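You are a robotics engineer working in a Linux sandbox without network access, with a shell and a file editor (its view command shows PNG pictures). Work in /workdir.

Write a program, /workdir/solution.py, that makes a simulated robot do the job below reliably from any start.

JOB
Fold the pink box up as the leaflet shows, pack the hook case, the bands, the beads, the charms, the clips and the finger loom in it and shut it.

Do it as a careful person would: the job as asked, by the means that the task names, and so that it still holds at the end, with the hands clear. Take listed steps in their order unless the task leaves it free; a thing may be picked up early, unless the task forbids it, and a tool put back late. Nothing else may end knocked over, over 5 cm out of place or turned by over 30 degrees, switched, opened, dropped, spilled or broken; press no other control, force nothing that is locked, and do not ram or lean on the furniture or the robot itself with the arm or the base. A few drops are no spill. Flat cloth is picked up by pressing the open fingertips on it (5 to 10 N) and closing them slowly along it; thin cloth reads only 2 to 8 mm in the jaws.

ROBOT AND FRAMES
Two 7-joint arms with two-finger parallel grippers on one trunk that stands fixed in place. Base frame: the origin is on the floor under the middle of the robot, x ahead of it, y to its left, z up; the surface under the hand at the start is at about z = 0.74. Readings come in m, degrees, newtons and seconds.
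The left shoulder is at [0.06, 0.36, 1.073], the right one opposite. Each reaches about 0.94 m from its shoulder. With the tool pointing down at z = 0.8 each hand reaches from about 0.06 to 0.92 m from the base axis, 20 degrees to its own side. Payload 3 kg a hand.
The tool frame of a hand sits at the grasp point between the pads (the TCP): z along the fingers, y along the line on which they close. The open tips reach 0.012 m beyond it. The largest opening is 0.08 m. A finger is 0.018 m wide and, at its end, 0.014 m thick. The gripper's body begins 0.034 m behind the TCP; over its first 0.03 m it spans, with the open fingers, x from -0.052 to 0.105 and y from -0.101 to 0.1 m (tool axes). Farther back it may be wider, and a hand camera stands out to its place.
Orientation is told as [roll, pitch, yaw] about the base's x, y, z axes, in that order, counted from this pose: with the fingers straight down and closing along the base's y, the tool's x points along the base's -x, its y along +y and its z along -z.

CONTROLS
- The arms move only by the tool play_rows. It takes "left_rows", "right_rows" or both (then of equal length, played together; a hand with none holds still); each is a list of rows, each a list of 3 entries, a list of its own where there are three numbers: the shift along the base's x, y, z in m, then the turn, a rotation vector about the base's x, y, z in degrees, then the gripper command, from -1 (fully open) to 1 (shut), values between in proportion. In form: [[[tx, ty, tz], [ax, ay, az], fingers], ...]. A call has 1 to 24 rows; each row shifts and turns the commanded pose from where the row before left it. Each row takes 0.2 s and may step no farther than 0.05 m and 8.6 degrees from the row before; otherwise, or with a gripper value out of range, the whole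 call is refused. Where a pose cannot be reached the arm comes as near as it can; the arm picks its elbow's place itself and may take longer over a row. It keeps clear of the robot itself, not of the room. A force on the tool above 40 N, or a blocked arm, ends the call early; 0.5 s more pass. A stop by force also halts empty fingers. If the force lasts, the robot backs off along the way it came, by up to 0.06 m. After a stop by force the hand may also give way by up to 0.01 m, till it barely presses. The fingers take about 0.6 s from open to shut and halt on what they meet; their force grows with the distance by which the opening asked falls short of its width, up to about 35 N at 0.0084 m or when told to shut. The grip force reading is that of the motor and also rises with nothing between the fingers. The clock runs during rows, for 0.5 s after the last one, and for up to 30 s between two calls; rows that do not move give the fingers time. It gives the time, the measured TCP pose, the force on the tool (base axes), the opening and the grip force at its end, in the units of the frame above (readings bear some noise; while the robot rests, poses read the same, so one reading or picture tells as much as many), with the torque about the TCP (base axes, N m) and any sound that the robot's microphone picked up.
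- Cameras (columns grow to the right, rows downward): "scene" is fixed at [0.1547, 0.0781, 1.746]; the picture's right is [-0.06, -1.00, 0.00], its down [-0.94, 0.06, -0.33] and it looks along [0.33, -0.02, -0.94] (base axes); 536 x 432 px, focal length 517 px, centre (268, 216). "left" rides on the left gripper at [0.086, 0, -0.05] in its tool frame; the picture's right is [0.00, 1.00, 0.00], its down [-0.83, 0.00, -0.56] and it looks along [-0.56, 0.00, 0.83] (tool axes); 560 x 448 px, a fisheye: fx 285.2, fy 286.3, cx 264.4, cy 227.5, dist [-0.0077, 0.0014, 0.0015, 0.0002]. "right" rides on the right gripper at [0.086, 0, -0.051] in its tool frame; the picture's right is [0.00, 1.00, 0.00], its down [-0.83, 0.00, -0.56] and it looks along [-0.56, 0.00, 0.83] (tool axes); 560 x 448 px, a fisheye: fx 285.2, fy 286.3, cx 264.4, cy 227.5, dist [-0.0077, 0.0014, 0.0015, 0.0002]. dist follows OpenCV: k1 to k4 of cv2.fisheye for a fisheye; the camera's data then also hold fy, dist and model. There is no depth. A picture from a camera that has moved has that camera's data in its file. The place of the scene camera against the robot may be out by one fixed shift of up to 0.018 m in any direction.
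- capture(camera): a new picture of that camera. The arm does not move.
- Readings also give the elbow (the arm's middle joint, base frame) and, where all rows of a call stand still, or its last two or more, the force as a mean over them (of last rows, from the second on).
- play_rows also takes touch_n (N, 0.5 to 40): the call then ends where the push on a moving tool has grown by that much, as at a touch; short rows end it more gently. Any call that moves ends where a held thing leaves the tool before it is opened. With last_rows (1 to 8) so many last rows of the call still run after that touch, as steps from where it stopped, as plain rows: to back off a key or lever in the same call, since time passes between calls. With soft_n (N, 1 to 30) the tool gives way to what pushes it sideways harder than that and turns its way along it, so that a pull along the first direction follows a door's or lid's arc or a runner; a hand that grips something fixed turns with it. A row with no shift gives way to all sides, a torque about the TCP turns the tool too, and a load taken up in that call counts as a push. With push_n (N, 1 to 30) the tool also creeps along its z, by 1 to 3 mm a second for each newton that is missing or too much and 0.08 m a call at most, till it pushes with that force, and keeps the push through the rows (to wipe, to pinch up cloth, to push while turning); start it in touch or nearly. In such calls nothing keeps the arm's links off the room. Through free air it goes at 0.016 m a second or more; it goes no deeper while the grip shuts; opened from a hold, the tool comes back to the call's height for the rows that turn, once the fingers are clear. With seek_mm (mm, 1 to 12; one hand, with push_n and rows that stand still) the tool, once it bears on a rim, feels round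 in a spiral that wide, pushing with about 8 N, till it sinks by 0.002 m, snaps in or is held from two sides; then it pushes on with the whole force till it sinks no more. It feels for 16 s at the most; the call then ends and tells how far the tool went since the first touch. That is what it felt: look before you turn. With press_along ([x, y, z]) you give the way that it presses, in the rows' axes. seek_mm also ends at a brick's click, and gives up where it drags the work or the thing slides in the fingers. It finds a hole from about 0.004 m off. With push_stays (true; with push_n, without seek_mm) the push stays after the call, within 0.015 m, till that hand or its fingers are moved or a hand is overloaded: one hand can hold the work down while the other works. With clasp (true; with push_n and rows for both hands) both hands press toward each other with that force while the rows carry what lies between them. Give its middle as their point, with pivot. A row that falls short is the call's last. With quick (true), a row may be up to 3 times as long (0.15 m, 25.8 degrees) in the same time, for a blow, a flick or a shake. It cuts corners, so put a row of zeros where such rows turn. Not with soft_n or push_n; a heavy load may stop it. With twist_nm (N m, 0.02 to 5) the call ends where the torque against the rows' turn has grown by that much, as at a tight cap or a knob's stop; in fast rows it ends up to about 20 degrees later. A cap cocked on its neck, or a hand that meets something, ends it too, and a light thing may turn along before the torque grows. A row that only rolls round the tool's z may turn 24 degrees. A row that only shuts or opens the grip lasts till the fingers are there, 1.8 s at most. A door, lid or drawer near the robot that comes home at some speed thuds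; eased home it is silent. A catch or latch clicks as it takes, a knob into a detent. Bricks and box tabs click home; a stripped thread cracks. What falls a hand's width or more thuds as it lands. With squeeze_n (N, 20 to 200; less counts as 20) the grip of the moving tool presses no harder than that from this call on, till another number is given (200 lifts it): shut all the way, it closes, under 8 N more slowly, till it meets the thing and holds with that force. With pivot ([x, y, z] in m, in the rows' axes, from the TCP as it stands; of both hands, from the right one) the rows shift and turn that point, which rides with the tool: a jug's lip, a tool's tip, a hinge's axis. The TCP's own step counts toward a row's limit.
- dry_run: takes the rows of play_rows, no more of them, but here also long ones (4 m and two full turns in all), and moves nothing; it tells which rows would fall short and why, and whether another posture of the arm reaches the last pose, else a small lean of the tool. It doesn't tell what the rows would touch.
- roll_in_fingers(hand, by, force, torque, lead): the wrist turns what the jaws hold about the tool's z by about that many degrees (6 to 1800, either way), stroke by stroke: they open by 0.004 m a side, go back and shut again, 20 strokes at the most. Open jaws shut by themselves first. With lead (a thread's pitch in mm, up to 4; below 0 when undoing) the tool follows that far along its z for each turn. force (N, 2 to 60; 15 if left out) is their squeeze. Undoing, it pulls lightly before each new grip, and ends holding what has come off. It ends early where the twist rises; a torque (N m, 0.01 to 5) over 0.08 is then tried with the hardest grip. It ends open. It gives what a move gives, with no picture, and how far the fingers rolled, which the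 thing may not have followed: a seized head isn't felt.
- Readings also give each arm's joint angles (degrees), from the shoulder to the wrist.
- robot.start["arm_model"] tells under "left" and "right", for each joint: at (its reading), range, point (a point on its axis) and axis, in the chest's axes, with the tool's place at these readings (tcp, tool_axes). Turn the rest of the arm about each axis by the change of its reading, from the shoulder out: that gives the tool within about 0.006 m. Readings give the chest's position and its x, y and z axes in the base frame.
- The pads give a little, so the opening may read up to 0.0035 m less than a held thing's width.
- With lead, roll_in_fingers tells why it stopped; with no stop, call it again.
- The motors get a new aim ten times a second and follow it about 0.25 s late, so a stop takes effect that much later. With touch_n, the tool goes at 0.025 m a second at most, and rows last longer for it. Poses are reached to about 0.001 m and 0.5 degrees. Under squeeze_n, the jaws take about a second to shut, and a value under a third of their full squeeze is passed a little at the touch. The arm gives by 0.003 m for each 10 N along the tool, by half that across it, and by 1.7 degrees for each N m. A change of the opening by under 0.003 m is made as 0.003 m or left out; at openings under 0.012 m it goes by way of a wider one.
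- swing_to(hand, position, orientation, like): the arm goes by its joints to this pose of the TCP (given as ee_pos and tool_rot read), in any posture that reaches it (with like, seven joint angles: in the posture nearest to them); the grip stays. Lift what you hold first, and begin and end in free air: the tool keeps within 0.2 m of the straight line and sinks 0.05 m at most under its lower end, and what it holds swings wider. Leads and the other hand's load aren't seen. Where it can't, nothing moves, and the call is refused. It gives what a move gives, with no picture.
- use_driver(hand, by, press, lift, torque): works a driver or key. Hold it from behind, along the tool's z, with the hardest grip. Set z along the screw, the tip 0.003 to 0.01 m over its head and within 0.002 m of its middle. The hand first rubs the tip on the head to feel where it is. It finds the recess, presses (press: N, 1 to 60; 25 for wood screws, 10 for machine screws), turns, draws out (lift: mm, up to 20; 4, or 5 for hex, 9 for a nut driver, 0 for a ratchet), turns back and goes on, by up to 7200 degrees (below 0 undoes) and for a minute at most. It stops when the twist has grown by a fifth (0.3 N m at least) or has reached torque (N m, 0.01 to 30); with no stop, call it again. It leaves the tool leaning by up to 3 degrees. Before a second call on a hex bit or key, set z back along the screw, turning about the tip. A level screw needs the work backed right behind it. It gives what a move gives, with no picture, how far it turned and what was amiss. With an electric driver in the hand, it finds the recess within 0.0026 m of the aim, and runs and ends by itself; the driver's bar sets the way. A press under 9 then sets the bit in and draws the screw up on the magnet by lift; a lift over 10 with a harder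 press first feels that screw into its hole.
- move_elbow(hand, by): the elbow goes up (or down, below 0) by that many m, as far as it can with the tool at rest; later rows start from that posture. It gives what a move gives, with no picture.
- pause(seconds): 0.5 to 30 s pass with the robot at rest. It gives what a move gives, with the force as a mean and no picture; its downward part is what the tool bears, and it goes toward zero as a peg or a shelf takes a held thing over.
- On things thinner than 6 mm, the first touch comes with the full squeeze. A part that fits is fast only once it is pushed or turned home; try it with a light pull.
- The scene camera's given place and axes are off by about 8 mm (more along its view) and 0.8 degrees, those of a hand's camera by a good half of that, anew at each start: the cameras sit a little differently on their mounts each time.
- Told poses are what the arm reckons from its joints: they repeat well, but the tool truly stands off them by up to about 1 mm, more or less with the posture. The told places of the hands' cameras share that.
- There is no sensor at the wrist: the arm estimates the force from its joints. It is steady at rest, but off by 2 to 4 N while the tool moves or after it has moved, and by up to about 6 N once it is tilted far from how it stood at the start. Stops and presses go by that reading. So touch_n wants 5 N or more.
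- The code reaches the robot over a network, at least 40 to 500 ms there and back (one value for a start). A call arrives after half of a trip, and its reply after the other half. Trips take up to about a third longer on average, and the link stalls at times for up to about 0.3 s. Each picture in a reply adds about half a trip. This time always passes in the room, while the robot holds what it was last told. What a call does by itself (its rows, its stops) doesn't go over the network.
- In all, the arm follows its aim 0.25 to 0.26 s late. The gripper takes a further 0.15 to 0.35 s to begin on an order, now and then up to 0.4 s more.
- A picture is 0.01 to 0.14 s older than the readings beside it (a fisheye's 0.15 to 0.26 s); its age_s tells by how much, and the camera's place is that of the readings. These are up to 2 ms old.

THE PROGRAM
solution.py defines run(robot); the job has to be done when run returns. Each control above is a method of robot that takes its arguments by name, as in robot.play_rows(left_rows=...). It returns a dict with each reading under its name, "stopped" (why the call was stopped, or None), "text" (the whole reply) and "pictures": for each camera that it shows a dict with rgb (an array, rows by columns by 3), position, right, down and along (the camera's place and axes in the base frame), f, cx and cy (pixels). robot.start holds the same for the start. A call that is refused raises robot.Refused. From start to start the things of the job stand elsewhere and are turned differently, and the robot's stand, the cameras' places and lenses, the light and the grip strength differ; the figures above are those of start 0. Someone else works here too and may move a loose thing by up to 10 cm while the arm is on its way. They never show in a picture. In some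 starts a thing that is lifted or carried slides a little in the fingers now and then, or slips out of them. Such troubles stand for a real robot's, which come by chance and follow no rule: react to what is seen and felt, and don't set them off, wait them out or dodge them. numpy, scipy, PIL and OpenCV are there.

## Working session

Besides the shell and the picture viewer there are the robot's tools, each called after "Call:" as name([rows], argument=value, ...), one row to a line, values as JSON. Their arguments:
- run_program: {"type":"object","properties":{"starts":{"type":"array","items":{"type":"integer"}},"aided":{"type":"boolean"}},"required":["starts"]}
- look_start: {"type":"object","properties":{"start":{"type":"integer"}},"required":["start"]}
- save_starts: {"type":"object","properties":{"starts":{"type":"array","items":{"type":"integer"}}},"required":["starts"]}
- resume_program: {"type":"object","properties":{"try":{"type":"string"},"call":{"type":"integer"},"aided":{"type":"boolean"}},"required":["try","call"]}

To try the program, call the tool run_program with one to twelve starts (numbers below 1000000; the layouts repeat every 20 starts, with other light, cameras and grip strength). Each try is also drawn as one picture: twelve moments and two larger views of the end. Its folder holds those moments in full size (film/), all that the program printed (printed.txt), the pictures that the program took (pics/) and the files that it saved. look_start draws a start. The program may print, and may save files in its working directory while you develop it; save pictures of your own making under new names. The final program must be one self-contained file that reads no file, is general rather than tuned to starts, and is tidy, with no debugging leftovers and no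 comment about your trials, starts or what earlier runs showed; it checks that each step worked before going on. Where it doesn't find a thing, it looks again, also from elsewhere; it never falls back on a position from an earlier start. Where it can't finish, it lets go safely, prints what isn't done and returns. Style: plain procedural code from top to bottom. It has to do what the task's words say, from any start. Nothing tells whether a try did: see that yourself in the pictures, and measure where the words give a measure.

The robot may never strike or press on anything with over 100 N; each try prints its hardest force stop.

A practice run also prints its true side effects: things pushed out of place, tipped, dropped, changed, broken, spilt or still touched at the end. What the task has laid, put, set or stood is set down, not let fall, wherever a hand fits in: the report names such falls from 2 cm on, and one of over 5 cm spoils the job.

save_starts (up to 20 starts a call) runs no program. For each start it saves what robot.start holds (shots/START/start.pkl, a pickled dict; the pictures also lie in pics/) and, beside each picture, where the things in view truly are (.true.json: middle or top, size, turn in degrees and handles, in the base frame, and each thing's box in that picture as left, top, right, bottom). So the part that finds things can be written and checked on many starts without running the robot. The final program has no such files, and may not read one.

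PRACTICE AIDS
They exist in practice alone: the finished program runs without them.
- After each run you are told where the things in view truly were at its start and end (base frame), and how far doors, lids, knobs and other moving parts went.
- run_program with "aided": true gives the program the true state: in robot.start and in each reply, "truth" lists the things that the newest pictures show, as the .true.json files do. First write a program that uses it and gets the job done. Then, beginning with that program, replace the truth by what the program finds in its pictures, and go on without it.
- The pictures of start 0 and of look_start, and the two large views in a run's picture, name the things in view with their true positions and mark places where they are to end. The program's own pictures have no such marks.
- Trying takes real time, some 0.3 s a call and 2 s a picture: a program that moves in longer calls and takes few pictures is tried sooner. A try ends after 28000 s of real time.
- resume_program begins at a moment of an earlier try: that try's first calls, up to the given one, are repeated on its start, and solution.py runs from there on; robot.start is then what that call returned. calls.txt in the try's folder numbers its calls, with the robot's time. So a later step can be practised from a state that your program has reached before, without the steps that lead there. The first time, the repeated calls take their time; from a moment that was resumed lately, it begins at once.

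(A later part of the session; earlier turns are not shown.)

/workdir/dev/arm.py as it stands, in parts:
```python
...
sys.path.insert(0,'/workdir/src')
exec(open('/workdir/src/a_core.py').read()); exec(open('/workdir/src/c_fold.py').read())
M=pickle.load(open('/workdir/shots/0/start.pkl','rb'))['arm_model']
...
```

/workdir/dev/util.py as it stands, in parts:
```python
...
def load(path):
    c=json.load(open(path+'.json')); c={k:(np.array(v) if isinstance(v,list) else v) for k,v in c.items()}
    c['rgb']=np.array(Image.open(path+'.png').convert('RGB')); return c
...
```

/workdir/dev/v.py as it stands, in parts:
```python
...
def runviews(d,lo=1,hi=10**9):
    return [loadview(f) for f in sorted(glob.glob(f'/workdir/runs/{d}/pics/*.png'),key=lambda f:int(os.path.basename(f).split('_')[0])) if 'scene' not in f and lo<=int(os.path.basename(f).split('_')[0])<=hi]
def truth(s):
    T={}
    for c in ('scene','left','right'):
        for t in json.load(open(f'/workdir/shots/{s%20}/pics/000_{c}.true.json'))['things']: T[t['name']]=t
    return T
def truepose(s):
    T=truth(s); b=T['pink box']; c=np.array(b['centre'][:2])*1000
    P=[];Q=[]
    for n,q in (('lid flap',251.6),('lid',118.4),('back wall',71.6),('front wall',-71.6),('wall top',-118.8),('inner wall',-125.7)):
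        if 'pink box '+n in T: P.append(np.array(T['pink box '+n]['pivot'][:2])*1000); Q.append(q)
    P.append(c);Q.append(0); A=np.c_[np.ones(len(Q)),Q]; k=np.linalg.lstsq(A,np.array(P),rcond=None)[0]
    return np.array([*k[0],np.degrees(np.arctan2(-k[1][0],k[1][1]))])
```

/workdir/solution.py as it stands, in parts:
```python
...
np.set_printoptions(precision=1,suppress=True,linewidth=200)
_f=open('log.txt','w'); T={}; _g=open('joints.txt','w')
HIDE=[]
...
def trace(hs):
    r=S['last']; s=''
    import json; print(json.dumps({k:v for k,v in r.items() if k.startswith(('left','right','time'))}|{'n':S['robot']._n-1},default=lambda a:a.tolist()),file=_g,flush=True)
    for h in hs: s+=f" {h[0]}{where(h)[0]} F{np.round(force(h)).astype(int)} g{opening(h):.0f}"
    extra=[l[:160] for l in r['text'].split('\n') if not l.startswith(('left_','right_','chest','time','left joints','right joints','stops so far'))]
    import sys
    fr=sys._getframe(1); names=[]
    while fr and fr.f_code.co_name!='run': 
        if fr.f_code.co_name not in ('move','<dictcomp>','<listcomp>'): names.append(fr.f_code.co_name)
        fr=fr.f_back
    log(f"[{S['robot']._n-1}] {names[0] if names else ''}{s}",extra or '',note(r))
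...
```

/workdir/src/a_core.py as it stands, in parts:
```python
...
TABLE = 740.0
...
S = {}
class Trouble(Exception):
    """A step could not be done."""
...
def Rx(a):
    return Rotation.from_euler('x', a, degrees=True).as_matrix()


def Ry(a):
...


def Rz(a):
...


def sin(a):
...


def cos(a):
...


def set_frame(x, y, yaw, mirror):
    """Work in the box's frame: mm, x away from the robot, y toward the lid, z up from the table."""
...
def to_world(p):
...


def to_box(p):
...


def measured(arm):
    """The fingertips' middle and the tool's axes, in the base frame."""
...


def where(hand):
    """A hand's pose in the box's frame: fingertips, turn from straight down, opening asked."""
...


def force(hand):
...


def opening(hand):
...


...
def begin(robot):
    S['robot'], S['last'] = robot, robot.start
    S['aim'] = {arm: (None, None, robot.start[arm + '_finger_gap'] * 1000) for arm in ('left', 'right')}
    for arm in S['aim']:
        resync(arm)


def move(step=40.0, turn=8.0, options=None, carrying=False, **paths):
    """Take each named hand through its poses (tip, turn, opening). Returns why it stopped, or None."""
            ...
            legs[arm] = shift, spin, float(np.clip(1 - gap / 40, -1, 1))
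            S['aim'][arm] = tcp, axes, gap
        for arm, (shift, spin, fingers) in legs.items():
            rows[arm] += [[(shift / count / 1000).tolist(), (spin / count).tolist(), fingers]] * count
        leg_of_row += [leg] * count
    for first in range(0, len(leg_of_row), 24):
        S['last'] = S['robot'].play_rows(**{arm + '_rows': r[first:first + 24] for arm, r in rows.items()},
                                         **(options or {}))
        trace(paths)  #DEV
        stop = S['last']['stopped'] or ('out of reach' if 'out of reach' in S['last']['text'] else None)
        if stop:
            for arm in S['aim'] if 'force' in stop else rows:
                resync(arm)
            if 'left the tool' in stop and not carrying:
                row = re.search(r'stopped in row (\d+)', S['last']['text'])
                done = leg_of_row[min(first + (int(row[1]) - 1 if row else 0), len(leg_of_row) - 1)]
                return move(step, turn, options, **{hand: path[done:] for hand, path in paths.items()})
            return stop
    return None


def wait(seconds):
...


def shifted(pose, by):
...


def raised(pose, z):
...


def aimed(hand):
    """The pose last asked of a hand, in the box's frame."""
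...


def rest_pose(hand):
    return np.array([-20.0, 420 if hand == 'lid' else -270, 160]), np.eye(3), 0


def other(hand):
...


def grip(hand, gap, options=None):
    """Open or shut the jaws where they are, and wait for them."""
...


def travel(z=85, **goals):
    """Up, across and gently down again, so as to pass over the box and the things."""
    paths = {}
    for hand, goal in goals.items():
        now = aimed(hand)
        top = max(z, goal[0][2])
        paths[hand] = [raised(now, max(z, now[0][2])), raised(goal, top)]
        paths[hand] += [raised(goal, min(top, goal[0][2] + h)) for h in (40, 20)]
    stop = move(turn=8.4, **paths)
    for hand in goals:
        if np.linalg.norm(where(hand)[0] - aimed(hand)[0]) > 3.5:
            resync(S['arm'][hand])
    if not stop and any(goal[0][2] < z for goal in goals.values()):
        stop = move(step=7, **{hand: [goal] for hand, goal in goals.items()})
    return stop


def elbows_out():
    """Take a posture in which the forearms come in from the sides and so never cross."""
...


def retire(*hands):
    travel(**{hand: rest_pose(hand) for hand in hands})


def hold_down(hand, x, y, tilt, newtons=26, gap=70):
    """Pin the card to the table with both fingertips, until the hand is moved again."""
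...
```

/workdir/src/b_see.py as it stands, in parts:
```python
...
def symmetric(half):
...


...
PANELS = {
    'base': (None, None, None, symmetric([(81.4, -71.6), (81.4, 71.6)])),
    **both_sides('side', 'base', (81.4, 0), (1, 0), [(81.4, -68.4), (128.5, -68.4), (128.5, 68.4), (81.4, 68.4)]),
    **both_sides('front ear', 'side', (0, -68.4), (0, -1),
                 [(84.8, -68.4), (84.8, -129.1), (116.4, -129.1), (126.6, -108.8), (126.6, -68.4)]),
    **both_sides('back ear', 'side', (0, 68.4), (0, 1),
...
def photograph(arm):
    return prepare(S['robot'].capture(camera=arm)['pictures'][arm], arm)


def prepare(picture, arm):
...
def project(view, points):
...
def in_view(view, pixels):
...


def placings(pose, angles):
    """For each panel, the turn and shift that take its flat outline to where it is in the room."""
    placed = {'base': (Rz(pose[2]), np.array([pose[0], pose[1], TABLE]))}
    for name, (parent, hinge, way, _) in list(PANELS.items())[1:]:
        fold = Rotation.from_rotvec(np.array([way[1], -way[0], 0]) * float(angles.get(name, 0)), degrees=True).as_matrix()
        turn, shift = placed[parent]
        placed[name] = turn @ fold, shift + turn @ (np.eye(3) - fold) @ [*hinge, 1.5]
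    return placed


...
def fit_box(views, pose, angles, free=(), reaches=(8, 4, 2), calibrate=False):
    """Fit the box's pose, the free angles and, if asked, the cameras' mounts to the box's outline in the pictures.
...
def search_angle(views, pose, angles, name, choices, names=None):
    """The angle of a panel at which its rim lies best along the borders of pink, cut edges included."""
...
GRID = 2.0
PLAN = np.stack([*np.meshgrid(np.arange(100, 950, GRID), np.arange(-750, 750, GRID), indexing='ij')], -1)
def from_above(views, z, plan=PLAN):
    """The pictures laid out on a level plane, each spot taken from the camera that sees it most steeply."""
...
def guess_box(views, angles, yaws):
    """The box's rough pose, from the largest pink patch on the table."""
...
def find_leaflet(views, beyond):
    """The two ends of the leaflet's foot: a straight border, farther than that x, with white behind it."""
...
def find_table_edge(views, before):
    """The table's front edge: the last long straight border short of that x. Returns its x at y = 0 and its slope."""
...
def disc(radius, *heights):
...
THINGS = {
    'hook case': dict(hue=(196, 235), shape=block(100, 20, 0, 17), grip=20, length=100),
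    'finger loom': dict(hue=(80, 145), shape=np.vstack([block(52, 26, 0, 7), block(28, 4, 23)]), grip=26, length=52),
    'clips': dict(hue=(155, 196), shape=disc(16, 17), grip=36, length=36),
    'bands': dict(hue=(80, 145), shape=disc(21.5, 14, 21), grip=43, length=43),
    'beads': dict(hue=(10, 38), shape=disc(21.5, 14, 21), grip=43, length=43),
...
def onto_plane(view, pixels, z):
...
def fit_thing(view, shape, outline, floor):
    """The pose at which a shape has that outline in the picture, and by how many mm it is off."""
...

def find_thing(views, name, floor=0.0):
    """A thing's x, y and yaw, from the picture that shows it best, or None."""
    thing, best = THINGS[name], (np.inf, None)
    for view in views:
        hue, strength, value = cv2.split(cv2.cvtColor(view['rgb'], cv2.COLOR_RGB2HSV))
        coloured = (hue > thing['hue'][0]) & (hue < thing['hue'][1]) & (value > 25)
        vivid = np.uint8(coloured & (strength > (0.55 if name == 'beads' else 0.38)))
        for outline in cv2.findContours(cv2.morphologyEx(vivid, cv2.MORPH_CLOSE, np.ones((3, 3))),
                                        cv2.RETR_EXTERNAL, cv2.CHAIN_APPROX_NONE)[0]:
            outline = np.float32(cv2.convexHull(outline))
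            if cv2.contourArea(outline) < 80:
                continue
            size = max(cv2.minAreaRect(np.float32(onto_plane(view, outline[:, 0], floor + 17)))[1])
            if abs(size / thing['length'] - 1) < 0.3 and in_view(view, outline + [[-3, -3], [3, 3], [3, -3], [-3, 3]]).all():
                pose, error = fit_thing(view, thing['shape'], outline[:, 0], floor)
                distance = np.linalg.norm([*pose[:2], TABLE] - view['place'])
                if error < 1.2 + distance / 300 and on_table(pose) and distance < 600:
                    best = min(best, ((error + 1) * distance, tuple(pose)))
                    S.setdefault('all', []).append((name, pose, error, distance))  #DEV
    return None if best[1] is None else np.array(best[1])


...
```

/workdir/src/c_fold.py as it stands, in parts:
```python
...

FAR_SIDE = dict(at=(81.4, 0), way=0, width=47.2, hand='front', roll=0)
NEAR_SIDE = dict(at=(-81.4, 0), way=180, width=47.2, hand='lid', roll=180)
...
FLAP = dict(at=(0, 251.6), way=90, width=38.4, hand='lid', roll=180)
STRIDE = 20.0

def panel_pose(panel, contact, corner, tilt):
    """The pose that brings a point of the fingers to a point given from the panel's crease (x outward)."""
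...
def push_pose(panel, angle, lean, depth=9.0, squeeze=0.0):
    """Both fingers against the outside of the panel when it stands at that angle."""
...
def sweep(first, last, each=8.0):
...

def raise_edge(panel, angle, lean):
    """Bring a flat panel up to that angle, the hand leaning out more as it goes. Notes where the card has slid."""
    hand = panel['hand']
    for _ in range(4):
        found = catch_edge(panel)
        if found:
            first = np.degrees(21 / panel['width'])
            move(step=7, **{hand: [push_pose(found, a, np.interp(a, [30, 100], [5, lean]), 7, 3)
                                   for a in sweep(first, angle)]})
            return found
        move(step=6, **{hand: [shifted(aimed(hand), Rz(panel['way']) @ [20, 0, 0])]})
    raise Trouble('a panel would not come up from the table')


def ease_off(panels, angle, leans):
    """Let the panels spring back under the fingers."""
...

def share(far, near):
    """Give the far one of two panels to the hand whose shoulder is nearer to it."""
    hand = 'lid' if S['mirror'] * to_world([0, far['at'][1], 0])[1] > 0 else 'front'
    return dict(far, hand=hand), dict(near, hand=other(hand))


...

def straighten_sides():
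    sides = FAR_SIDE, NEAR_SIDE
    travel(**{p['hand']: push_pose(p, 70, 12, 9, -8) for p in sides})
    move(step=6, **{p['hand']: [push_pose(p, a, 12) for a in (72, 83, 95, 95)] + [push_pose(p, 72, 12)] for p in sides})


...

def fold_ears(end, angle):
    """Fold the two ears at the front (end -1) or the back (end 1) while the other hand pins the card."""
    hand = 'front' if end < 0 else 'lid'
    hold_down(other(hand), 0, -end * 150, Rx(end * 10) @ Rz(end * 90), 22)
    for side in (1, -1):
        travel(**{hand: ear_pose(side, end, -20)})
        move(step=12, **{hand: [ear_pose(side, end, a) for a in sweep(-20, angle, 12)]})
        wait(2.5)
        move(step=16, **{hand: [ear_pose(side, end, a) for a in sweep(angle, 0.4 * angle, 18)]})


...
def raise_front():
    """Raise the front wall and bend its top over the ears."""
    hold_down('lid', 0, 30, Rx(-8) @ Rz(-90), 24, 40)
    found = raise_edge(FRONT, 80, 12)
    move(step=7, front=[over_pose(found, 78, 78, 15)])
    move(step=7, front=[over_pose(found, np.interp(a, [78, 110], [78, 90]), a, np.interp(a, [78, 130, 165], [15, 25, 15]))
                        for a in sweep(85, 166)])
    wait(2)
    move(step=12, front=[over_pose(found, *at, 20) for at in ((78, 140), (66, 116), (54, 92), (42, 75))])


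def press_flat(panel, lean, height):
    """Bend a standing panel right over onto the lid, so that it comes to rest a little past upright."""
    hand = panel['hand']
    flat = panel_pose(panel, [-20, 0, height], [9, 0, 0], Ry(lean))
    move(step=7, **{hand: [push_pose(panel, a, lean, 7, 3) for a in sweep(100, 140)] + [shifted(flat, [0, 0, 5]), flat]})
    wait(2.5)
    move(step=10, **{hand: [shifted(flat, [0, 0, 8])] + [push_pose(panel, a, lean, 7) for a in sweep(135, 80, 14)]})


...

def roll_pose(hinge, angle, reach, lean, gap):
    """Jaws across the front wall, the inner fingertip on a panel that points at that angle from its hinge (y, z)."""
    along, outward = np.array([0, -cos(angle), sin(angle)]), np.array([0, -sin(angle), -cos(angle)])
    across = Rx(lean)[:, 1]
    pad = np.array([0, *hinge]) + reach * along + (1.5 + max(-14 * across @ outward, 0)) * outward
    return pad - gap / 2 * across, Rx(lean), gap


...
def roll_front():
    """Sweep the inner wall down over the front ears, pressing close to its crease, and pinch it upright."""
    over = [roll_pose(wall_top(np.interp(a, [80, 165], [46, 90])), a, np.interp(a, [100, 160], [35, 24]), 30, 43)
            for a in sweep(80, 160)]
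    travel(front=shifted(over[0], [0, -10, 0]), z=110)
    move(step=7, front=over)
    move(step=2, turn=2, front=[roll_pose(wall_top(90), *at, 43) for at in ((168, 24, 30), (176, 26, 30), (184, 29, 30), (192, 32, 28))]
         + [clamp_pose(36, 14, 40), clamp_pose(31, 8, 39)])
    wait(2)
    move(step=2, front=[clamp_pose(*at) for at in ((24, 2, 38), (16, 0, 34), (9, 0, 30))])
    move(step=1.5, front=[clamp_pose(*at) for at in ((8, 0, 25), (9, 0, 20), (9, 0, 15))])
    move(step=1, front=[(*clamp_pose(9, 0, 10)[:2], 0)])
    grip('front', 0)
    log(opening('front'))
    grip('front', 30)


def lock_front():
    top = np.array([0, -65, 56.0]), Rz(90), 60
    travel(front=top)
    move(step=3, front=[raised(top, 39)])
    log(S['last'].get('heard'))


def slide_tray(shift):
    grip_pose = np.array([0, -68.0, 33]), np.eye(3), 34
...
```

```bash
cd /workdir; python3 - <<'E'
s=open('src/b_see.py').read()
s=s.replace("placed = {'base': (Rz(pose[2]), np.array","placed = {'base': (Rz(pose[2]) @ S['flip'], np.array")
a=s.index("def find_thing(")
s=s[:a]+'''def coloured(view, name, least):
    hue, strength, value = cv2.split(cv2.cvtColor(view['rgb'], cv2.COLOR_RGB2HSV))
    low, high = THINGS[name]['hue']
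    return np.uint8((hue > low) & (hue < high) & (strength > least) & (value > 25))


def find_thing(views, name, floor=0.0):
    """A thing's x, y and yaw, from the picture that shows it best, or None."""
    thing, best = THINGS[name], (np.inf, None)
    for view in views:
        for least in (0.2, 0.3, 0.45):
            mask = cv2.morphologyEx(coloured(view, name, least), cv2.MORPH_CLOSE, np.ones((3, 3)))
            for outline in cv2.findContours(mask, cv2.RETR_EXTERNAL, cv2.CHAIN_APPROX_SIMPLE)[0]:
                outline = np.float32(cv2.convexHull(outline))
                if cv2.contourArea(outline) < 80 or not in_view(view, outline + [[-3, -3], [3, 3], [3, -3], [-3, 3]]).all():
                    continue
                size = max(cv2.minAreaRect(np.float32(onto_plane(view, outline[:, 0], floor + 17)))[1])
                if abs(size / thing['length'] - 1) < 0.3:
                    pose, error = fit_thing(view, thing['shape'], outline[:, 0], floor)
                    distance = np.linalg.norm([*pose[:2], TABLE] - view['place'])
                    if error < 1.2 + distance / 400 and on_table(pose) and distance < 550:
                        best = min(best, ((error + 0.5) * distance, tuple(pose)))
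                        S.setdefault('all', []).append((name, pose, error, distance))  #DEV
    return None if best[1] is None else np.array(best[1])


def on_table(spot, margin=0.0):
    return S['edge'][0] + S['edge'][1] * spot[1] + margin < spot[0] < 900 and abs(spot[1]) < 680


def clutter_map(views):
    """For each spot of the table, the share of its surroundings that is not plain."""
    busy, seen = np.zeros(PLAN.shape[:2], np.float32), np.zeros(PLAN.shape[:2], np.uint8)
    for view in views:
        light = np.log(from_above([view], 0).sum(2) + 30)
        near = np.linalg.norm(PLAN - view['place'][:2], axis=2) < 1.3 * (view['place'][2] - TABLE)
        inside = cv2.erode(np.uint8((light > 3.5) & near), np.ones((5, 5)))
        busy = np.maximum(busy, inside * (cv2.morphologyEx(light, cv2.MORPH_GRADIENT, np.ones((3, 3))) > 0.22))
        seen |= inside
    return cv2.blur(np.float32(np.maximum(busy, 1 - seen)), (55, 55))


# ---------------------------------------------------------------- looking

SWINGS = {'side': np.arange(0, 121, 2), 'ear': np.arange(-20, 125, 2), 'wall': np.arange(0, 95, 2),
          'top': np.arange(0, 95, 3), 'wing': np.arange(0, 131, 2), 'flap': np.arange(0, 121, 2)}


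def over(x, y, z, turn):
    return np.array([x, y, z], float), Rz(turn), 80


def pictures(**goals):
    travel(**goals)
    return [photograph(S['arm'][hand]) for hand in goals]


def locate(views, moved=()):
    """Bring the box's pose, and the angles of the panels that were moved, up to date. Tells whether that worked."""
    pose = S['pose']
    for _ in range(2):
        pose, angles, _ = fit_box(views, pose, S['angles'], reaches=(12, 6, 3))
        for name in moved:
            riders = ['front wall', 'inner wall'] if name == 'front wall' else ['inner wall'] if name == 'wall top' else [name]
            angles[name] = search_angle(views, pose, angles, name, SWINGS[name.split()[-1]], riders)
        pose, angles, share = fit_box(views, pose, angles, moved, (5, 2))
        seen(pose, angles, share, moved)  #DEV
        if share > 0.7:
            S['pose'], S['angles'] = pose, angles
            set_frame(*pose, S['mirror'])
            return True
        pose = guess_box(views, S['angles'], S['pose'][2] + np.arange(-45, 46, 3))
        if pose is None:
            break
    return False


def note_things(views):
    for name in THINGS:
        found = None if name in S['packed'] else find_thing(views, name)
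        if found is not None:
            S['things'][name] = found


def look(*moved):
    """Look at the box from both ends, if need be from elsewhere too."""
    for x, z in ((0, 190), (-50, 250), (-100, 210)):
        views = pictures(front=over(x, -150, z, 90), lid=over(x, 200, z, -90))
        if locate(views, moved):
            note_things(views)
            return views
    raise Trouble('the box cannot be made out')


def search_for(name):
    """Look for a thing near where it was, then all over the table."""
    spots = [(x, y) for x in (470, 380, 560) for y in (400, -370, 130, -130)]
    if name in S['things']:
        last = S['things'][name][:2]
        spots = [last + [-40, 60], last + [-90, -60]] + sorted(spots, key=lambda spot: np.linalg.norm(last - spot))
    for x, y in spots:
        x, y, _ = to_box([np.clip(x, 330, S['leaflet'][:, 0].min() - 40), y, 0])
        hand = 'lid' if y > 0 else 'front'
        retire(other(hand))
        found = find_thing(pictures(**{hand: over(x, y, 210, 0)}), name)
        if found is not None:
            S['things'][name] = found
            return
    raise Trouble(f'the {name} cannot be found')


def survey():
    """Find the blank, the leaflet, the table's edge and the things, and how the cameras sit on their mounts."""
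    set_frame(420, 0, 0, 1)
    elbows_out()
    views = []
    for x, y, z, turn in ((0, 170, 230, 0), (0, 200, 250, 90), (-20, 420, 250, 90), (50, 420, 230, 0), (-30, 170, 270, 45)):
        views += pictures(lid=over(x, y, z, -turn), front=over(x, -y, z, turn))
        pose = guess_box(views, {}, range(-180, 180, 3)) if len(views) >= 8 else None
        if pose is not None:
            pose, _, share = fit_box(views, pose, {}, reaches=(14, 8, 4, 2), calibrate=True)
            if share > 0.7:
                break
    else:
        raise Trouble('the blank cannot be found')
    S['pose'] = np.array([*pose[:2], (pose[2] + 90) % 180 - 90])
    S['leaflet'], S['edge'] = find_leaflet(views, pose[0] + 80), find_table_edge(views, pose[0])
    if S['leaflet'] is None:
        raise Trouble('the leaflet cannot be found')
    S['clutter'] = clutter_map(views)
    mirror = 1 if cos(pose[2]) > 0 else -1
    S['place'] = np.array([min(max(S['edge'][0] + 150, 430), S['leaflet'][:, 0].min() - 190), -35 * mirror, 0])
    set_frame(*S['place'], mirror)
    note_things(views)
    for name in THINGS:
        if name not in S['things']:
            search_for(name)
'''
open('src/b_see.py','w').write(s)

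s=open('src/a_core.py').read()
s=s.replace('''    S['aim'] = {arm: (None''','''    S.update(mount={'left': np.zeros(6), 'right': np.zeros(6)}, angles={}, things={}, packed=[], heard='')
    S['aim'] = {arm: (None''')
s=s.replace('''        trace(paths)  #DEV
''','''        S['heard'] += S['last'].get('heard') or ''
        trace(paths)  #DEV
''')
s=s.replace('''            return stop
    return None''','''            if 'passed its limit' in stop:
                raise Trouble('a hand ran into something')
            return stop
    return None''')
s=s.replace('''def retire(*hands):
    travel(**{hand: rest_pose(hand) for hand in hands})''','''def retire(*hands):
    goals = {hand: rest_pose(hand) for hand in hands if np.linalg.norm(aimed(hand)[0] - rest_pose(hand)[0]) > 20}
    if goals:
        travel(**goals)''')
s=s.replace("420 if hand == 'lid' else -270, 160]), np.eye(3), 0","350 if hand == 'lid' else -290, 160]), np.eye(3), 60")
s=s.replace('''        paths[hand] += [raised(goal, min(top, goal[0][2] + h)) for h in (40, 20)]''','''        paths[hand][0] = (*paths[hand][0][:2], now[2])
        paths[hand] += [raised(goal, min(top, goal[0][2] + h)) for h in (40, 20)]''').replace('''        paths[hand][0] = (*paths[hand][0][:2], now[2])
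''','')
s=s.replace("def travel(z=85, **goals):","def travel(z=85, carrying=False, **goals):").replace("stop = move(turn=8.4, **paths)","stop = move(turn=8.4, carrying=carrying, **paths)")
open('src/a_core.py','w').write(s)

s=open('src/c_fold.py').read()
a=s.index("FAR_SIDE = "); b=s.index("STRIDE = ")
s=s[:a]+'''FAR_SIDE = dict(name='far side', at=(81.4, 0), way=0, width=47.1, hand='front', roll=0, lean=24)
NEAR_SIDE = dict(name='near side', at=(-81.4, 0), way=180, width=47.1, hand='lid', roll=180, lean=15)
FAR_WING = dict(name='far wing', at=(77.2, 198), way=0, width=38.6, hand='lid', roll=0, lean=24)
NEAR_WING = dict(name='near wing', at=(-77.2, 198), way=180, width=38.6, hand='lid', roll=180, lean=18)
FRONT = dict(name='front wall', at=(0, -71.6), way=-90, width=99.7, hand='front', roll=180, lean=12)
FLAP = dict(name='flap', at=(0, 251.6), way=90, width=38.1, hand='lid', roll=180, lean=28)
'''+s[b:]
s=s.replace('''def raise_edge(panel, angle, lean):
    """Bring a flat panel up to that angle, the hand leaning out more as it goes. Notes where the card has slid."""
    hand = panel['hand']
    for _ in range(4):''','''def raise_edge(panel, angle):
    """Bring a flat panel up to that angle, the hand leaning out more as it goes. Notes where the card has slid."""
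    hand, lean = panel['hand'], panel['lean']
    for _ in range(2):''').replace("raise Trouble('a panel would not come up from the table')","""raise Trouble(f"the {panel['name']} would not come up from the table")""")
a=s.index("def share("); b=s.index("def straighten_sides")
s=s[:a]+'''def pin_beside(panel):
    """Pin the card next to a side or a wing with the hand that is not to fold it."""
    x, lean = (-55, -25) if panel['way'] == 0 else (35, 22)
    hold_down(other(panel['hand']), x, panel['at'][1], Ry(lean))


def start_side(panel):
    pin_beside(panel)
    raise_edge(panel, 105)
    ease_off([panel], 105, [panel['lean']])


def squeeze_sides(angle):
    """Bend both sides well past upright, each hand backing the other."""
    travel(**{p['hand']: push_pose(p, 45, 0, 9, -10) for p in (FAR_SIDE, NEAR_SIDE)})
    move(step=7, **{p['hand']: [push_pose(p, a, np.interp(a, [75, 120], [0, lean])) for a in sweep(45, angle)]
                    for p, lean in ((FAR_SIDE, 30), (NEAR_SIDE, 16))})
    wait(6)
    ease_off([FAR_SIDE, NEAR_SIDE], angle, [30, 16])


'''+s[b:]
s=s.replace("def fold_ears(end, angle):","def fold_ears(end, sides, angle):").replace("    for side in (1, -1):\n        travel(**{hand: ear_pose","    for side in sides:\n        travel(**{hand: ear_pose").replace("Fold the two ears at","Fold ears at")
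s=s.replace("raise_edge(FRONT, 80, 12)","raise_edge(FRONT, 80)")
a=s.index("def press_flat"); b=s.index("def roll_pose")
s=s[:a]+s[b:]
a=s.index("    grip('front', 0)\n    log(opening")
s=s[:a]+'''    grip('front', 0)
    pinched = opening('front')
    grip('front', 30)
    if pinched > 14:
        raise Trouble('the inner wall would not come down')


def lock_front():
    """Press on the wall's top, so that the tabs click into their slots."""
    top = np.array([0, -65, 56.0]), Rz(90), 60
    travel(front=top)
    move(step=3, front=[raised(top, 39)])
'''
s=s.replace('''and pinch it upright."""
''','''and pinch it upright."""
    hold_down('lid', 0, 165, Rx(-8) @ Rz(-90), 14)
''').replace("over = [roll_pose","path = [roll_pose").replace("shifted(over[0]","shifted(path[0]").replace("front=over)","front=path)")
s+='''

def attempt(action, *args):
    """Do something that may fail. The next look tells how far it got."""
    try:
        action(*args)
    except Trouble as trouble:
        print(f'Trying again: {trouble}.')
        move(step=10, **{hand: [shifted(aimed(hand), [0, 0, 15])] for hand in S['arm']})


def tries(what, count=4):
    """Counts the tries at a step, and gives up after the last."""
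    yield from range(count)
    raise Trouble(what)


def fold_sides():
    for panel in (FAR_SIDE, NEAR_SIDE):
        for _ in tries(f"the {panel['name']} is not raised"):
            clear_way()
            attempt(start_side, panel)
            look('far side', 'near side')
            if S['angles'][panel['name']] > 35:
                break
    for again in tries('the sides do not stay up'):
        attempt(squeeze_sides, 153 + 4 * again)
        S['angles'].update({'far side': 87, 'near side': 87})
        look('far side', 'near side')
        if min(S['angles']['far side'], S['angles']['near side']) > 78:
            break


def fold_all_ears():
    for end, name, angle in ((1, ' back ear', 162), (-1, ' front ear', 146)):
        ears = {1: 'far' + name, -1: 'near' + name}
        left = list(ears)
        for again in tries(f'a{name} is not folded in'):
            attempt(fold_ears, end, left, angle + 4 * again)
            look('far side', 'near side', *ears.values())
            left = [side for side in ears if S['angles'][ears[side]] < 74]
            if not left:
                break
    for _ in tries('the sides are not upright'):
        attempt(straighten_sides)
        look('far side', 'near side')
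        if min(S['angles']['far side'], S['angles']['near side']) > 81:
            break


def fold_front():
    for _ in tries('the front wall is not raised'):
        clear_way()
        attempt(raise_front)
        S['angles'].update({'front wall': 50, 'wall top': 31})
        look('front wall', 'wall top')
        if S['angles']['front wall'] > 35 and S['angles']['wall top'] > 12:
            break
    S['heard'] = ''
    for _ in tries('the tabs have not clicked home'):
        attempt(roll_front)
        attempt(lock_front)
        if 'click' in S['heard']:
            break
        look('front wall', 'wall top')
    S['angles'].update({name: 90 for name in PANELS if 'front' in name or 'side' in name}, **{'wall top': 88, 'inner wall': 92})
    look('far back ear', 'near back ear')
'''
open('src/c_fold.py','w').write(s)
E
cat > src/e_pack.py <<'E'


# ---------------------------------------------------------------- moving the things and the blank

# name, its spot in the tray, the hand's turn there, how far from its middle it is held
PACKING = [('charms', (46.5, -5), 0, 0), ('bands', (-46.5, -5), 0, 0), ('beads', (0, -5), 0, 0),
           ('finger loom', (39, 20), 0, -13), ('clips', (-40, 17), 35, 0), ('hook case', (8, 48), 0, -12)]
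HOLD = 4.5


def thing_pose(name):
    """A thing's middle and turn in the box's frame."""
    x, y, yaw = S['things'][name]
    return to_box([x, y, TABLE]), S['mirror'] * (yaw - S['yaw'])


def footprint(name):
    thing, (middle, turn) = THINGS[name], thing_pose(name)
    if thing['length'] == thing['grip']:
        return middle + disc(thing['grip'] / 2, 0)[::3]
    return middle + np.array([[x, y * thing['grip'] / 2, 0] for y in (-1, 1)
                              for x in np.linspace(-0.5, 0.5, 5) * thing['length']]) @ Rz(turn).T


def room(points, obstacles):
    """The least distance from any of the points to the convex hull of any obstacle; below 0 inside one."""
    hulls = [cv2.convexHull(np.float32(obstacle)[:, :2].copy()) for obstacle in obstacles]
    return min([-cv2.pointPolygonTest(hull, (float(p[0]), float(p[1])), True) for hull in hulls for p in points] + [999])


def leaflet_ground(back):
    """The ground that the leaflet covers, from that far behind its foot."""
    along = (S['leaflet'][1] - S['leaflet'][0]) / 420
    return to_box([[*(end + depth * along[::-1] * [1, -1]), TABLE] for end in S['leaflet'] for depth in (back, 200)])


def neighbours(name):
    return [footprint(each) for each in S['things'] if each != name]


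def plan_grip(hand, name, offset):
    """The pose in which to take a thing, turned so that fingers and hand have the most room."""
    thing, (middle, turn) = THINGS[name], thing_pose(name)
    out = 1 if hand == 'front' else -1
    turns = out * np.arange(-45, 106, 15) if thing['length'] == thing['grip'] else [out * ((out * turn + 60) % 180 - 60)]
    body = np.array([[x, y, 0] for x in (-35, 52) for y in (-101, -50, 0, 50, 101)] + [[-105, -20, 0], [-105, 20, 0]])
    others, plans = neighbours(name), []
    for turn in turns:
        for spare in (20, 12):
            gap, tip = thing['grip'] + spare, middle + Rz(turn) @ [offset, 0, HOLD]
            fingers = np.array([[x, side * (gap / 2 + y), 0] for x in (-9, 0, 9) for y in (0, 15) for side in (-1, 1)])
            free = min(room(tip + fingers @ Rz(turn).T, others), 6) + min(room(tip + body @ Rz(turn).T, [leaflet_ground(22)]), 15)
            plans.append((free + spare / 10 - abs(turn) / 100, (tip, Rz(turn), gap)))
    return max(plans, key=lambda plan: plan[0])[1]


def pick(name, offset=0.0):
    """Look at a thing from close by and grip it. Returns the hand that holds it."""
    for _ in tries(f'the {name} cannot be picked up', 6):
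        hand, expected = 'lid' if thing_pose(name)[0][1] > 0 else 'front', S['things'][name]
        retire(other(hand))
        views = pictures(**{hand: raised(plan_grip(hand, name, offset), 115)})
        found = find_thing(views, name)
        if found is None:
            search_for(name)
            continue
        note_things(views)
        seen_thing(name)  #DEV
        if np.linalg.norm(found[:2] - expected[:2]) > 30:
            continue
        pose = plan_grip(hand, name, offset)
        move(**{hand: [raised(pose, 50), raised(pose, 30)]})
        if not move(step=5, options=dict(touch_n=10), **{hand: [pose]}):
            grip(hand, 0, dict(squeeze_n=25))
            if abs(opening(hand) - THINGS[name]['grip'] + 1) < 3:
                return hand
            grip(hand, pose[2])


def in_fingers(hand, name):
    """Where the held thing's colour is in the hand's picture."""
    view = photograph(S['arm'][hand])
    x, y = np.int32(project(view, measured(S['arm'][hand])[0]))
    moments = cv2.moments(coloured(view, name, 0.35)[y - 90:y + 110, x - 70:x + 70])
    return np.array([moments['m10'], moments['m01']]) / max(moments['m00'], 1)


def carry(name, spot, turn, offset, floor):
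    """Take a thing to a spot and set it down. Returns the hand, or None if the thing slipped on the way."""
    hand = pick(name, offset)
    before = in_fingers(hand, name)
    goal = np.array([*spot, floor + HOLD + 0.3]) + Rz(turn) @ [offset, 0, 0], Rz(turn), 0
    stop = travel(z=68, carrying=True, **{hand: raised(goal, 68)})
    log('INHAND', name, before, in_fingers(hand, name) - before)  #DEV
    stop = stop or move(step=20, carrying=True, **{hand: [raised(goal, floor + 32)]})
    stop = stop or move(step=5, options=dict(touch_n=10), carrying=True, **{hand: [goal]})
    if stop and 'left the tool' in stop:
        return None
    grip(hand, opening(hand) + 7)
    move(step=15, **{hand: [raised(aimed(hand), 34)]})
    S['things'][name] = np.array([*to_world([*spot, 0])[:2], S['yaw'] + S['mirror'] * turn])
    return hand


def blank_ground(pose, margin):
    """The ground that a flat blank with that pose covers, with a margin."""
    corners = np.array([[x, y, 0] for x, y in symmetric([(77, -174), (129, -129), (129, 122), (116, 229), (61, 290)])])
    corners = (corners[:, None] + disc(margin, 0)[::4]).reshape(-1, 3)
    return to_box(corners @ (Rz(pose[2]) @ S['flip']).T + [*pose[:2], TABLE])


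def park(name, keep_free):
    """Move a thing to the nearest bare spot off the ground that is to be kept free."""
    start, radius, spots = thing_pose(name)[0], THINGS[name]['length'] / 2, []
    others = neighbours(name)
    for x in range(260, 760, 20):
        for y in range(-520, 621, 20):
            spot = to_box([x, y, TABLE])
            if (on_table((x, y), radius + 25) and 250 < np.hypot(x - 60, abs(y) - 360) < 680 and spot[1] * start[1] > 0
                    and room([spot], keep_free) > radius + 12 and room([spot], others) > radius + 30
                    and room([spot], [leaflet_ground(0)]) > 115):
                busy = S['clutter'][int((x - PLAN[0, 0, 0]) / GRID), int((y - PLAN[0, 0, 1]) / GRID)]
                spots.append((np.linalg.norm(spot - start) + 2000 * busy, tuple(spot[:2])))
    if not spots:
        raise Trouble(f'there is no room to put the {name} aside')
    carry(name, min(spots)[1], 0, 0, 0)


def clear_way(goal=None):
    """Put aside whatever lies where the blank is, where it is to go, or where the fingers need room. Tells if any did."""
    for again in tries('the table round the blank cannot be cleared', 10):
        last = S['pose'] if goal is None else goal
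        keep_free = [np.vstack([blank_ground(S['pose'], 20), blank_ground(last, 45)]) if goal is not None else blank_ground(last, 28)]
        in_the_way = [name for name in S['things'] if name not in S['packed'] and room(footprint(name), keep_free) < 0]
        if not in_the_way:
            if again and goal is None:
                look()
            return again > 0
        park(max(in_the_way, key=lambda name: room(footprint(name), neighbours(name))), keep_free)


def slide_blank(goal):
    """Press on both ends of the blank and take it to that pose."""
    hold_down('front', 0, -110, Rz(90), 16)
    hold_down('lid', 0, 200, Rz(-90), 16)
    paths = {hand: [] for hand in S['arm']}
    for part in np.linspace(0, 1, 5)[1:]:
        x, y, yaw = S['pose'] + part * (goal - S['pose'])
        for hand, path in paths.items():
            (tip, tilt, gap), turn = aimed(hand), Rz(S['mirror'] * (yaw - S['yaw']))
            path.append((to_box([x, y, TABLE]) + turn @ tip, turn @ tilt, gap))
    move(step=12, turn=3, **paths)
    S['pose'] = goal.copy()
    move(step=10, **{hand: [raised(aimed(hand), 20)] for hand in paths})
    set_frame(*goal, S['mirror'])


def place_blank():
    """Bring the blank square to the robot, where both hands reach all round it, and sight the cameras in on it."""
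    for _ in tries('the blank cannot be slid into place', 6):
        set_frame(*S['place'], S['mirror'])
        clear_way(S['place'])
        set_frame(*S['pose'], S['mirror'])
        views = look()
        if np.all(np.abs(S['pose'] - S['place']) < [10, 15, 3.5]):
            break
        attempt(slide_blank, S['place'])
    views += pictures(front=over(-10, -70, 150, 45), lid=over(-10, 190, 150, -45))
    views += pictures(front=over(-30, -70, 170, 0), lid=over(-30, 190, 170, 0))
    S['pose'], _, share = fit_box(views, S['pose'], {}, reaches=(6, 3, 2), calibrate=True)
    seen(S['pose'], {}, share, ())  #DEV
    set_frame(*S['pose'], S['mirror'])


# ---------------------------------------------------------------- packing

def nudge(hand, x, y0, y1):
    """Push a jar toward the front wall with the shut fingers."""
    high = np.array([x, y0 + 42, 34.0]), np.eye(3), 0
    grip(hand, 0)
    move(step=14, **{hand: [high]})
    move(step=7, **{hand: [raised(high, 9)]})
    move(step=6, **{hand: [(np.array([x, y1 + 35.5, 9]), np.eye(3), 0), (np.array([x, y1 + 40, 9]), np.eye(3), 0)]})


def pack():
    for name, spot, turn, offset in PACKING:
        for _ in tries(f'the {name} is not packed'):
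            hand = carry(name, spot, turn, offset, 3)
            if hand:
                break
        S['packed'].append(name)
        if THINGS[name]['grip'] > 40:
            nudge(hand, *spot, -33)
    views = pictures(**{hand: over(26, 0, 150, 0)})
    for name in THINGS:
        found = find_thing(views, name, 3)
        if found is not None:
            S['things'][name] = found
            seen_thing(name)  #DEV
        log('PACKED', name, None if found is None else thing_pose(name))  #DEV
    look()
E
cat > src/f_shut.py <<'E'


# ---------------------------------------------------------------- shutting

def slide_tray(goal):
    """Take the tray by its front wall to that pose."""
    travel(front=(np.array([0, -68.0, 33]), np.eye(3), 34))
    grip('front', 0, dict(squeeze_n=20))
    held = aimed('front')
    S['pose'] = goal.copy()
    set_frame(*goal, S['mirror'])
    move(step=20, turn=3, front=[held])
    grip('front', 34)


def crease_wing(panel, height):
    """Bend a wing right over, down to that height above the lid, so that it comes to rest just past upright."""
    pin_beside(panel)
    hand, lean = panel['hand'], panel['lean']
    if S['angles'].get(panel['name'], 0) < 25:
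        panel = raise_edge(panel, 100)
    else:
        first = S['angles'][panel['name']] - 15
        travel(**{hand: push_pose(panel, first, lean, 7, -8)})
        move(step=7, **{hand: [push_pose(panel, a, lean, 7, 3) for a in sweep(first, 100)]})
    flat = panel_pose(panel, [-17, 0, height], [9, 0, 0], Ry(lean))
    move(step=7, **{hand: [push_pose(panel, a, lean, 7, 3) for a in sweep(100, 140)] + [shifted(flat, [0, 0, 5]), flat]})
    wait(2.5)
    move(step=10, **{hand: [shifted(flat, [0, 0, 8])] + [push_pose(panel, a, lean, 7) for a in sweep(135, 80, 14)]})


def crease_flap():
    """Bend the flap no farther than upright, so that it will spring against the front wall and hold the lid."""
    hold_down('front', 0, 145, Rx(18) @ Rz(90), 28)
    ease_off([raise_edge(FLAP, 92)], 92, [FLAP['lean']])


def fold_lid_edges():
    attempt(slide_tray, np.array([S['place'][0], -115 * S['mirror'], 0]))
    look()
    for panel in (FAR_WING, NEAR_WING):
        for again in tries(f"the {panel['name']} does not stay upright"):
            attempt(crease_wing, panel, max(7 - 2.5 * again, 0))
            S['angles'][panel['name']] = 90
            look(panel['name'])
            if S['angles'][panel['name']] > 86:
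                break
    for _ in tries('the flap is not folded'):
        attempt(crease_flap)
        S['angles']['flap'] = 44
        look('flap')
        if S['angles']['flap'] > 30:
            break


def on_lid(total, along, out=0.0):
    """A point on the lid's outside, when the lid stands at that angle to the table and the back wall has gone first."""
    return np.array([0, 71.6, 1.5]) + Rx(min(0.87 * total, 90)) @ [0, 46.8, 0] + Rx(total) @ [0, along, -out]


def flap_pose(total, flap, lean=30):
    """Both fingers behind the flap, which stands at that angle to the lid."""
    _, y, z = on_lid(total, 133.2)
    tip, tilt, _ = push_pose(dict(FLAP, at=(0, y)), total + flap, lean, 12)
    return tip + [0, 0, z - 1.5], tilt, 50


def lid_pose(total, along, lean):
    """Open jaws, their one finger on the lid's outside and the other behind it."""
    out = 1.5 + 14 * max(sin(total + lean - 180), 0) + (133.2 - along) * max(-cos(total + lean), 0) * (total + lean < 90)
    return on_lid(total, along, out) + Rx(-lean) @ [0, 54, 0], Rx(-lean), 80


def straddle_pose(total):
    """Open jaws, one finger behind the back wall and the other on top of the lid."""
    back, hinge, along = np.array([0, 74.5, 42.0]), on_lid(total, 0, 1.5), Rx(total)[:, 1]
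    ahead = (back - hinge) @ along
    top = hinge + along * (ahead + np.sqrt(ahead ** 2 + 80 ** 2 - (back - hinge) @ (back - hinge)))
    return (back + top) / 2, Rx(-np.degrees(np.arcsin((top - back)[2] / 80))), 80


def tuck_pose(total, flap, lean=30, reach=30.0):
    """Both fingertips on the outside of the flap, that far from its crease."""
    out = 1.5 + (FLAP['width'] - reach) * np.tan(np.radians(max(270 - lean - total - flap, 0)))
    corner = on_lid(total, 133.2) + [0, 3.3, 0] + Rx(total + flap) @ [0, reach, -out]
    return corner - Rx(lean) @ [0, 9, 0], Rx(lean) @ Rz(90), 50


def hold_tray():
    top = np.array([0, -73, 58.0]), Rx(35) @ Rz(90), 60
    travel(front=top)
    move(step=3, front=[raised(top, 42)])


def raise_back():
    """Lift the lid by its flap until the back wall stands, and let it spring back part of the way."""
    hold_tray()
    travel(lid=shifted(flap_pose(0, 40), [0, 12, 0]))
    move(step=5, lid=[flap_pose(0, 45), flap_pose(2, 62)])
    move(step=14, lid=[flap_pose(t, 62) for t in sweep(2, 108)])
    wait(2)
    move(step=14, lid=[flap_pose(t, np.interp(t, [45, 105], [45, 60])) for t in sweep(108, 40)])
    move(step=20, lid=[shifted(aimed('lid'), [0, 25, 0])])


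def close_lid():
    """Bring the lid down with one hand while the other tucks the flap in."""
    first = lid_pose(35, 122, 40)
    move(step=20, lid=[shifted(first, [0, 25, 25]), first])
    move(step=14, lid=[lid_pose(t, 122, 38) for t in sweep(35, 117)])
    move(step=10, lid=[lid_pose(120, 88, 40), lid_pose(134, 88, 45)])
    away = shifted(aimed('front'), [0, -10, 20])
    move(step=14, front=[away, shifted(away, [0, -55, 5]), shifted(tuck_pose(150, 45), [0, -25, 5]), tuck_pose(150, 45)],
         lid=[lid_pose(134, 88, 45), straddle_pose(142), straddle_pose(150), straddle_pose(150)])
    tuck = (150, 58), (151, 72), (153, 86), (155, 96), (158, 98), (161, 98), (162, 98)
    for total, flap in tuck:
        move(step=4, front=[tuck_pose(total, flap)], lid=[straddle_pose(total - 1)])
    move(step=3, lid=[straddle_pose(165), straddle_pose(167)])
    move(step=4, front=[shifted(aimed('front'), [0, -16, 5]), shifted(aimed('front'), [0, -60, 15])])
    move(step=4, lid=[straddle_pose(t) for t in (172, 177, 182)])
    wait(3)
    move(step=3, lid=[shifted(aimed('lid'), [0, 4, 20])])


def shut():
    raise_back()
    close_lid()
    S['angles'].update({'back wall': 87, 'lid': 93, 'flap': 86})
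    look()
    pictures(front=over(-120, -20, 120, 0), lid=rest_pose('lid'))
E
cat > src/g_main.py <<'E'


# ---------------------------------------------------------------- the job

STEPS = [(survey, 'finding the box and the things'), (place_blank, 'laying the blank straight'),
         (fold_sides, 'raising the sides'), (fold_all_ears, 'folding the ears'), (fold_front, 'rolling the front wall'),
         (pack, 'packing'), (fold_lid_edges, 'folding the wings and the flap'), (shut, 'shutting the lid')]


def run(robot):
    begin(robot)
    for number, (step, _) in enumerate(STEPS):
        if skip(number):  #DEV
            continue  #DEV
        try:
            step()
        except (Trouble, robot.Refused) as trouble:
            print(f'Stopped: {trouble}. Not done: ' + ', '.join(what for _, what in STEPS[number:]) + '.')
            break
    else:
        print('The box is folded, packed and shut.')
    retire('front', 'lid')
    finish()  #DEV
E
cat > src/y_dev.py <<'E'


np.set_printoptions(precision=1,suppress=True,linewidth=200,legacy='1.25')
import json,sys,pickle
_f=open('log.txt','w'); T={}; _g=open('joints.txt','w')
RESUME=None; LAST=99; OFF=0
def log(*a): print(*a,file=_f,flush=True)
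def short(n): return ''.join(w[:2] for w in n.split())
def tname(n):
    m=S['mirror']>0
    return 'pink box '+n.replace('far ','right ' if m else 'left ').replace('near ','left ' if m else 'right ').replace('wing','lid wing').replace('flap','lid flap')
def note(r):
    new=[t['name'] for t in r.get('truth',[])]; s=''
    for t in r.get('truth',[]):
        o=T.get(t['name'])
        if o and 'centre' in t and not t['name'].startswith('pink box ') and np.linalg.norm(np.subtract(o['centre'],t['centre']))>.012 and S['last'].get('left_finger_gap') and t['name']!=S.get('inhand'): s+=f" MOVED {t['name']} {np.round(np.subtract(t['centre'],o['centre'])*1000)}"
        if t.get('tilt',0)>12: s+=f" TILT {t['name']} {t['tilt']}"
        T[t['name']]=t
    if not new or 'origin' not in S: return ''
    s+=' '+' '.join(f"{short(n)}={T[tname(n)]['now']:.0f}" for n in PANELS if tname(n) in new and abs(T[tname(n)].get('now',0)-S['angles'].get(n,0))>4)
    if 'pink box' in new: b=T['pink box']; s+=f" |{np.round(to_box(np.array(b['centre'])*1000)).astype(int)} {(b['yaw']-S['yaw']+90)%180-90:.0f} {b['tilt']}"
    return s
def num(): return S['robot']._n-1+OFF
def trace(hs):
    r=S['last']; s=''
    print(json.dumps({k:v for k,v in r.items() if k.startswith(('left','right','time'))}|{'n':num()},default=lambda a:a.tolist()),file=_g,flush=True)
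    for h in hs: s+=f" {h[0]}{where(h)[0]} F{np.round(force(h)).astype(int)} g{opening(h):.0f}"
    extra=[l[:160] for l in r['text'].split('\n') if not l.startswith(('left_','right_','chest','time','left joints','right joints','stops so far'))]
    fr=sys._getframe(1); names=[]
    while fr and fr.f_code.co_name!='run':
        if fr.f_code.co_name not in ('move','<dictcomp>','<listcomp>'): names.append(fr.f_code.co_name)
        fr=fr.f_back
    log(f"[{num()}] {'<'.join(names[:2])}{s}",extra or '',note(r))
def photograph(arm):
    r=S['robot'].capture(camera=arm); log(f"[{num()}] cap",arm,note(r)); return prepare(r['pictures'][arm],arm)
def seen(pose,angles,share,moved):
    b=T.get('pink box'); e=''
    if b: e=f"err {(pose[:2]-np.array(b['centre'][:2])*1000)} {(pose[2]-b['yaw']+90)%180-90:.1f}"
    log(f"[{num()}] SEEN {pose} {share:.2f} {e}",' '.join(f"{short(n)}={angles[n]:.0f}"+(f"/{T[tname(n)]['now']:.0f}" if tname(n) in T else '') for n in moved))
def seen_thing(n):
    t=T.get(n)
    if t: log(f"[{num()}] THING {n} err {S['things'][n][:2]-np.array(t['centre'][:2])*1000} {(S['things'][n][2]-t['yaw']+90)%180-90 if n[0] in 'hf' else 0:.0f}")
def skip(number):
    global OFF
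    if RESUME:
        if number==0:
            st=RESUME['S']; OFF=RESUME['call']
            S.update(mount={k:np.array(v) for k,v in st['mount'].items()},things={k:np.array(v) for k,v in st['things'].items()},angles=st['angles'],packed=st['packed'],edge=st['edge'],clutter=np.zeros(PLAN.shape[:2]),**{k:np.array(st[k]) for k in ('pose','place','leaflet')})
            set_frame(*S['pose'],st['mirror']); note(S['last'])
        if number<RESUME['step']: return True
    if number:
        json.dump(dict(step=number,call=num(),S={k:S[k] for k in ('mount','things','angles','packed','edge','pose','place','leaflet','mirror')}),open(f'state{number}.json','w'),default=lambda a:a.tolist())
    if number==1: log('PLACE',S['place'],'edge',S['edge'][0],'leaflet',S['leaflet'].ravel(),'mirror',S['mirror'])
    log(f"[{num()}] STEP {number} t={S['last']['time']:.0f}")
    return number>LAST
def finish():
    r=S['robot'].capture(camera='scene'); note(r); log('END',f"t={S['last']['time']:.0f}",' '.join(f"{short(n)}={T[tname(n)]['now']:.0f}" for n in PANELS if tname(n) in T and 'now' in T[tname(n)]))
_print=print
def print(*a,**k):
    if 'file' not in k: log('PRINT',*a)
    _print(*a,**k)
E
cat > dev/mk.sh <<'E'
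#!/bin/bash
# mk.sh [statefile] [last step] ; extra code on stdin
cd /workdir; cat src/[a-x]_*.py src/y_dev.py > solution.py
if [ -n "$1" ] && [ "$1" != - ]; then echo "RESUME=json.loads('''$(cat runs/$1.json)''')" >> solution.py; python3 -c "import json;print('resume at call',json.load(open('runs/$1.json'))['call'])"; fi
[ -n "$2" ] && echo "LAST=$2" >> solution.py
[ -n "$3" ] && cat "$3" >> solution.py
python3 -m py_compile solution.py; rm -rf __pycache__
E
cat >> dev/v.py <<'E'
S.update(angles={},things={},packed=[]); set_frame(420,0,0,1)
def seen(pose,angles,share,moved): print('   seen',pose,round(share,2),{n:round(angles[n]) for n in moved})
def loadstate(d,n):
    st=json.load(open(f'/workdir/runs/{d}/state{n}.json'))['S']
    S.update(mount={k:np.array(v) for k,v in st['mount'].items()},things={k:np.array(v) for k,v in st['things'].items()},angles=st['angles'],packed=st['packed'],edge=st['edge'],**{k:np.array(st[k]) for k in ('pose','place','leaflet')}); set_frame(*S['pose'],st['mirror'])
E
cat > /tmp/t.py <<'E'
exec(open('/workdir/dev/v.py').read())
import time
np.set_printoptions(precision=1,suppress=True,linewidth=200)
V=runviews('063_start0')
S['pose'],_,q=fit_box(V[:10],truepose(0),{},reaches=(14,8,4,2),calibrate=True)
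sides=('far side','near side')
for i,m in enumerate([sides,sides,sides+('far back ear','near back ear'),sides+('far front ear','near front ear'),sides,('front wall','wall top'),('far back ear','near back ear')]):
    if i==5: S['angles'].update({'front wall':50,'wall top':31})
    if i==6: S['angles'].update({name: 90 for name in PANELS if 'front' in name or 'side' in name}, **{'wall top': 88, 'inner wall': 92})
    t=time.time(); print(locate(V[10+2*i:12+2*i],m),round(time.time()-t,1))
S['pose']+=[60,-70,15]; print(locate(V[-2:]))
for s in (0,3,6,7,11,17):
    S['mount']={'left':np.zeros(6),'right':np.zeros(6)}; set_frame(0,0,0,1)
    V=runviews(f'063_start{s}')[:8]; T=truth(s); p,_,q=fit_box(V,truepose(s),{},reaches=(14,8,4,2),calibrate=True); S['edge']=find_table_edge(V,p[0])
    print(s,[None if (r:=find_thing(V,n)) is None else np.linalg.norm(r[:2]-np.array(T[n]['centre'][:2])*1000).round(1) for n in THINGS])
E
python3 /tmp/t.py 2>&1 | sed 's/np.float64//g'
```

```text
   seen [548.4 -36.8  -3.9] 0.74 {'far side': -2, 'near side': 1}
True 0.3
   seen [549.  -37.9  -4.1] 0.75 {'far side': 84, 'near side': 86}
True 0.3
   seen [549.4 -37.8  -4.1] 0.83 {'far side': 77, 'near side': 78, 'far back ear': 120, 'near back ear': 95}
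True 0.3
   seen [549.4 -38.1  -4.1] 0.91 {'far side': 77, 'near side': 79, 'far front ear': 81, 'near front ear': 78}
True 0.3
   seen [549.3 -38.2  -3.9] 0.87 {'far side': 85, 'near side': 87}
True 0.2
   seen [550.4 -37.1  -3.7] 0.87 {'front wall': 49, 'wall top': 34}
True 0.2
   seen [550.7 -37.   -3.7] 0.81 {'far back ear': 90, 'near back ear': 54}
True 0.2
   seen [584.1 -39.8   5.7] 0.2 {}
   seen [550.7 -37.   -3.7] 0.81 {}
True
0 [(1.5), (0.2), (0.3), (2.0), (0.4), (1.7)]
3 [(4.6), (2.2), (2.4), (2.4), (1.7), (1.7)]
6 [(0.5), (0.9), (1.0), (0.8), (1.2), (1.3)]
7 [(0.8), (1.0), (0.7), (0.7), (0.6), (1.0)]
11 [(0.7), (1.2), (0.9), (2.8), (2.1), (2.1)]
17 [(1.0), (0.8), (1.3), (0.8), (1.3), (1.1)]
```

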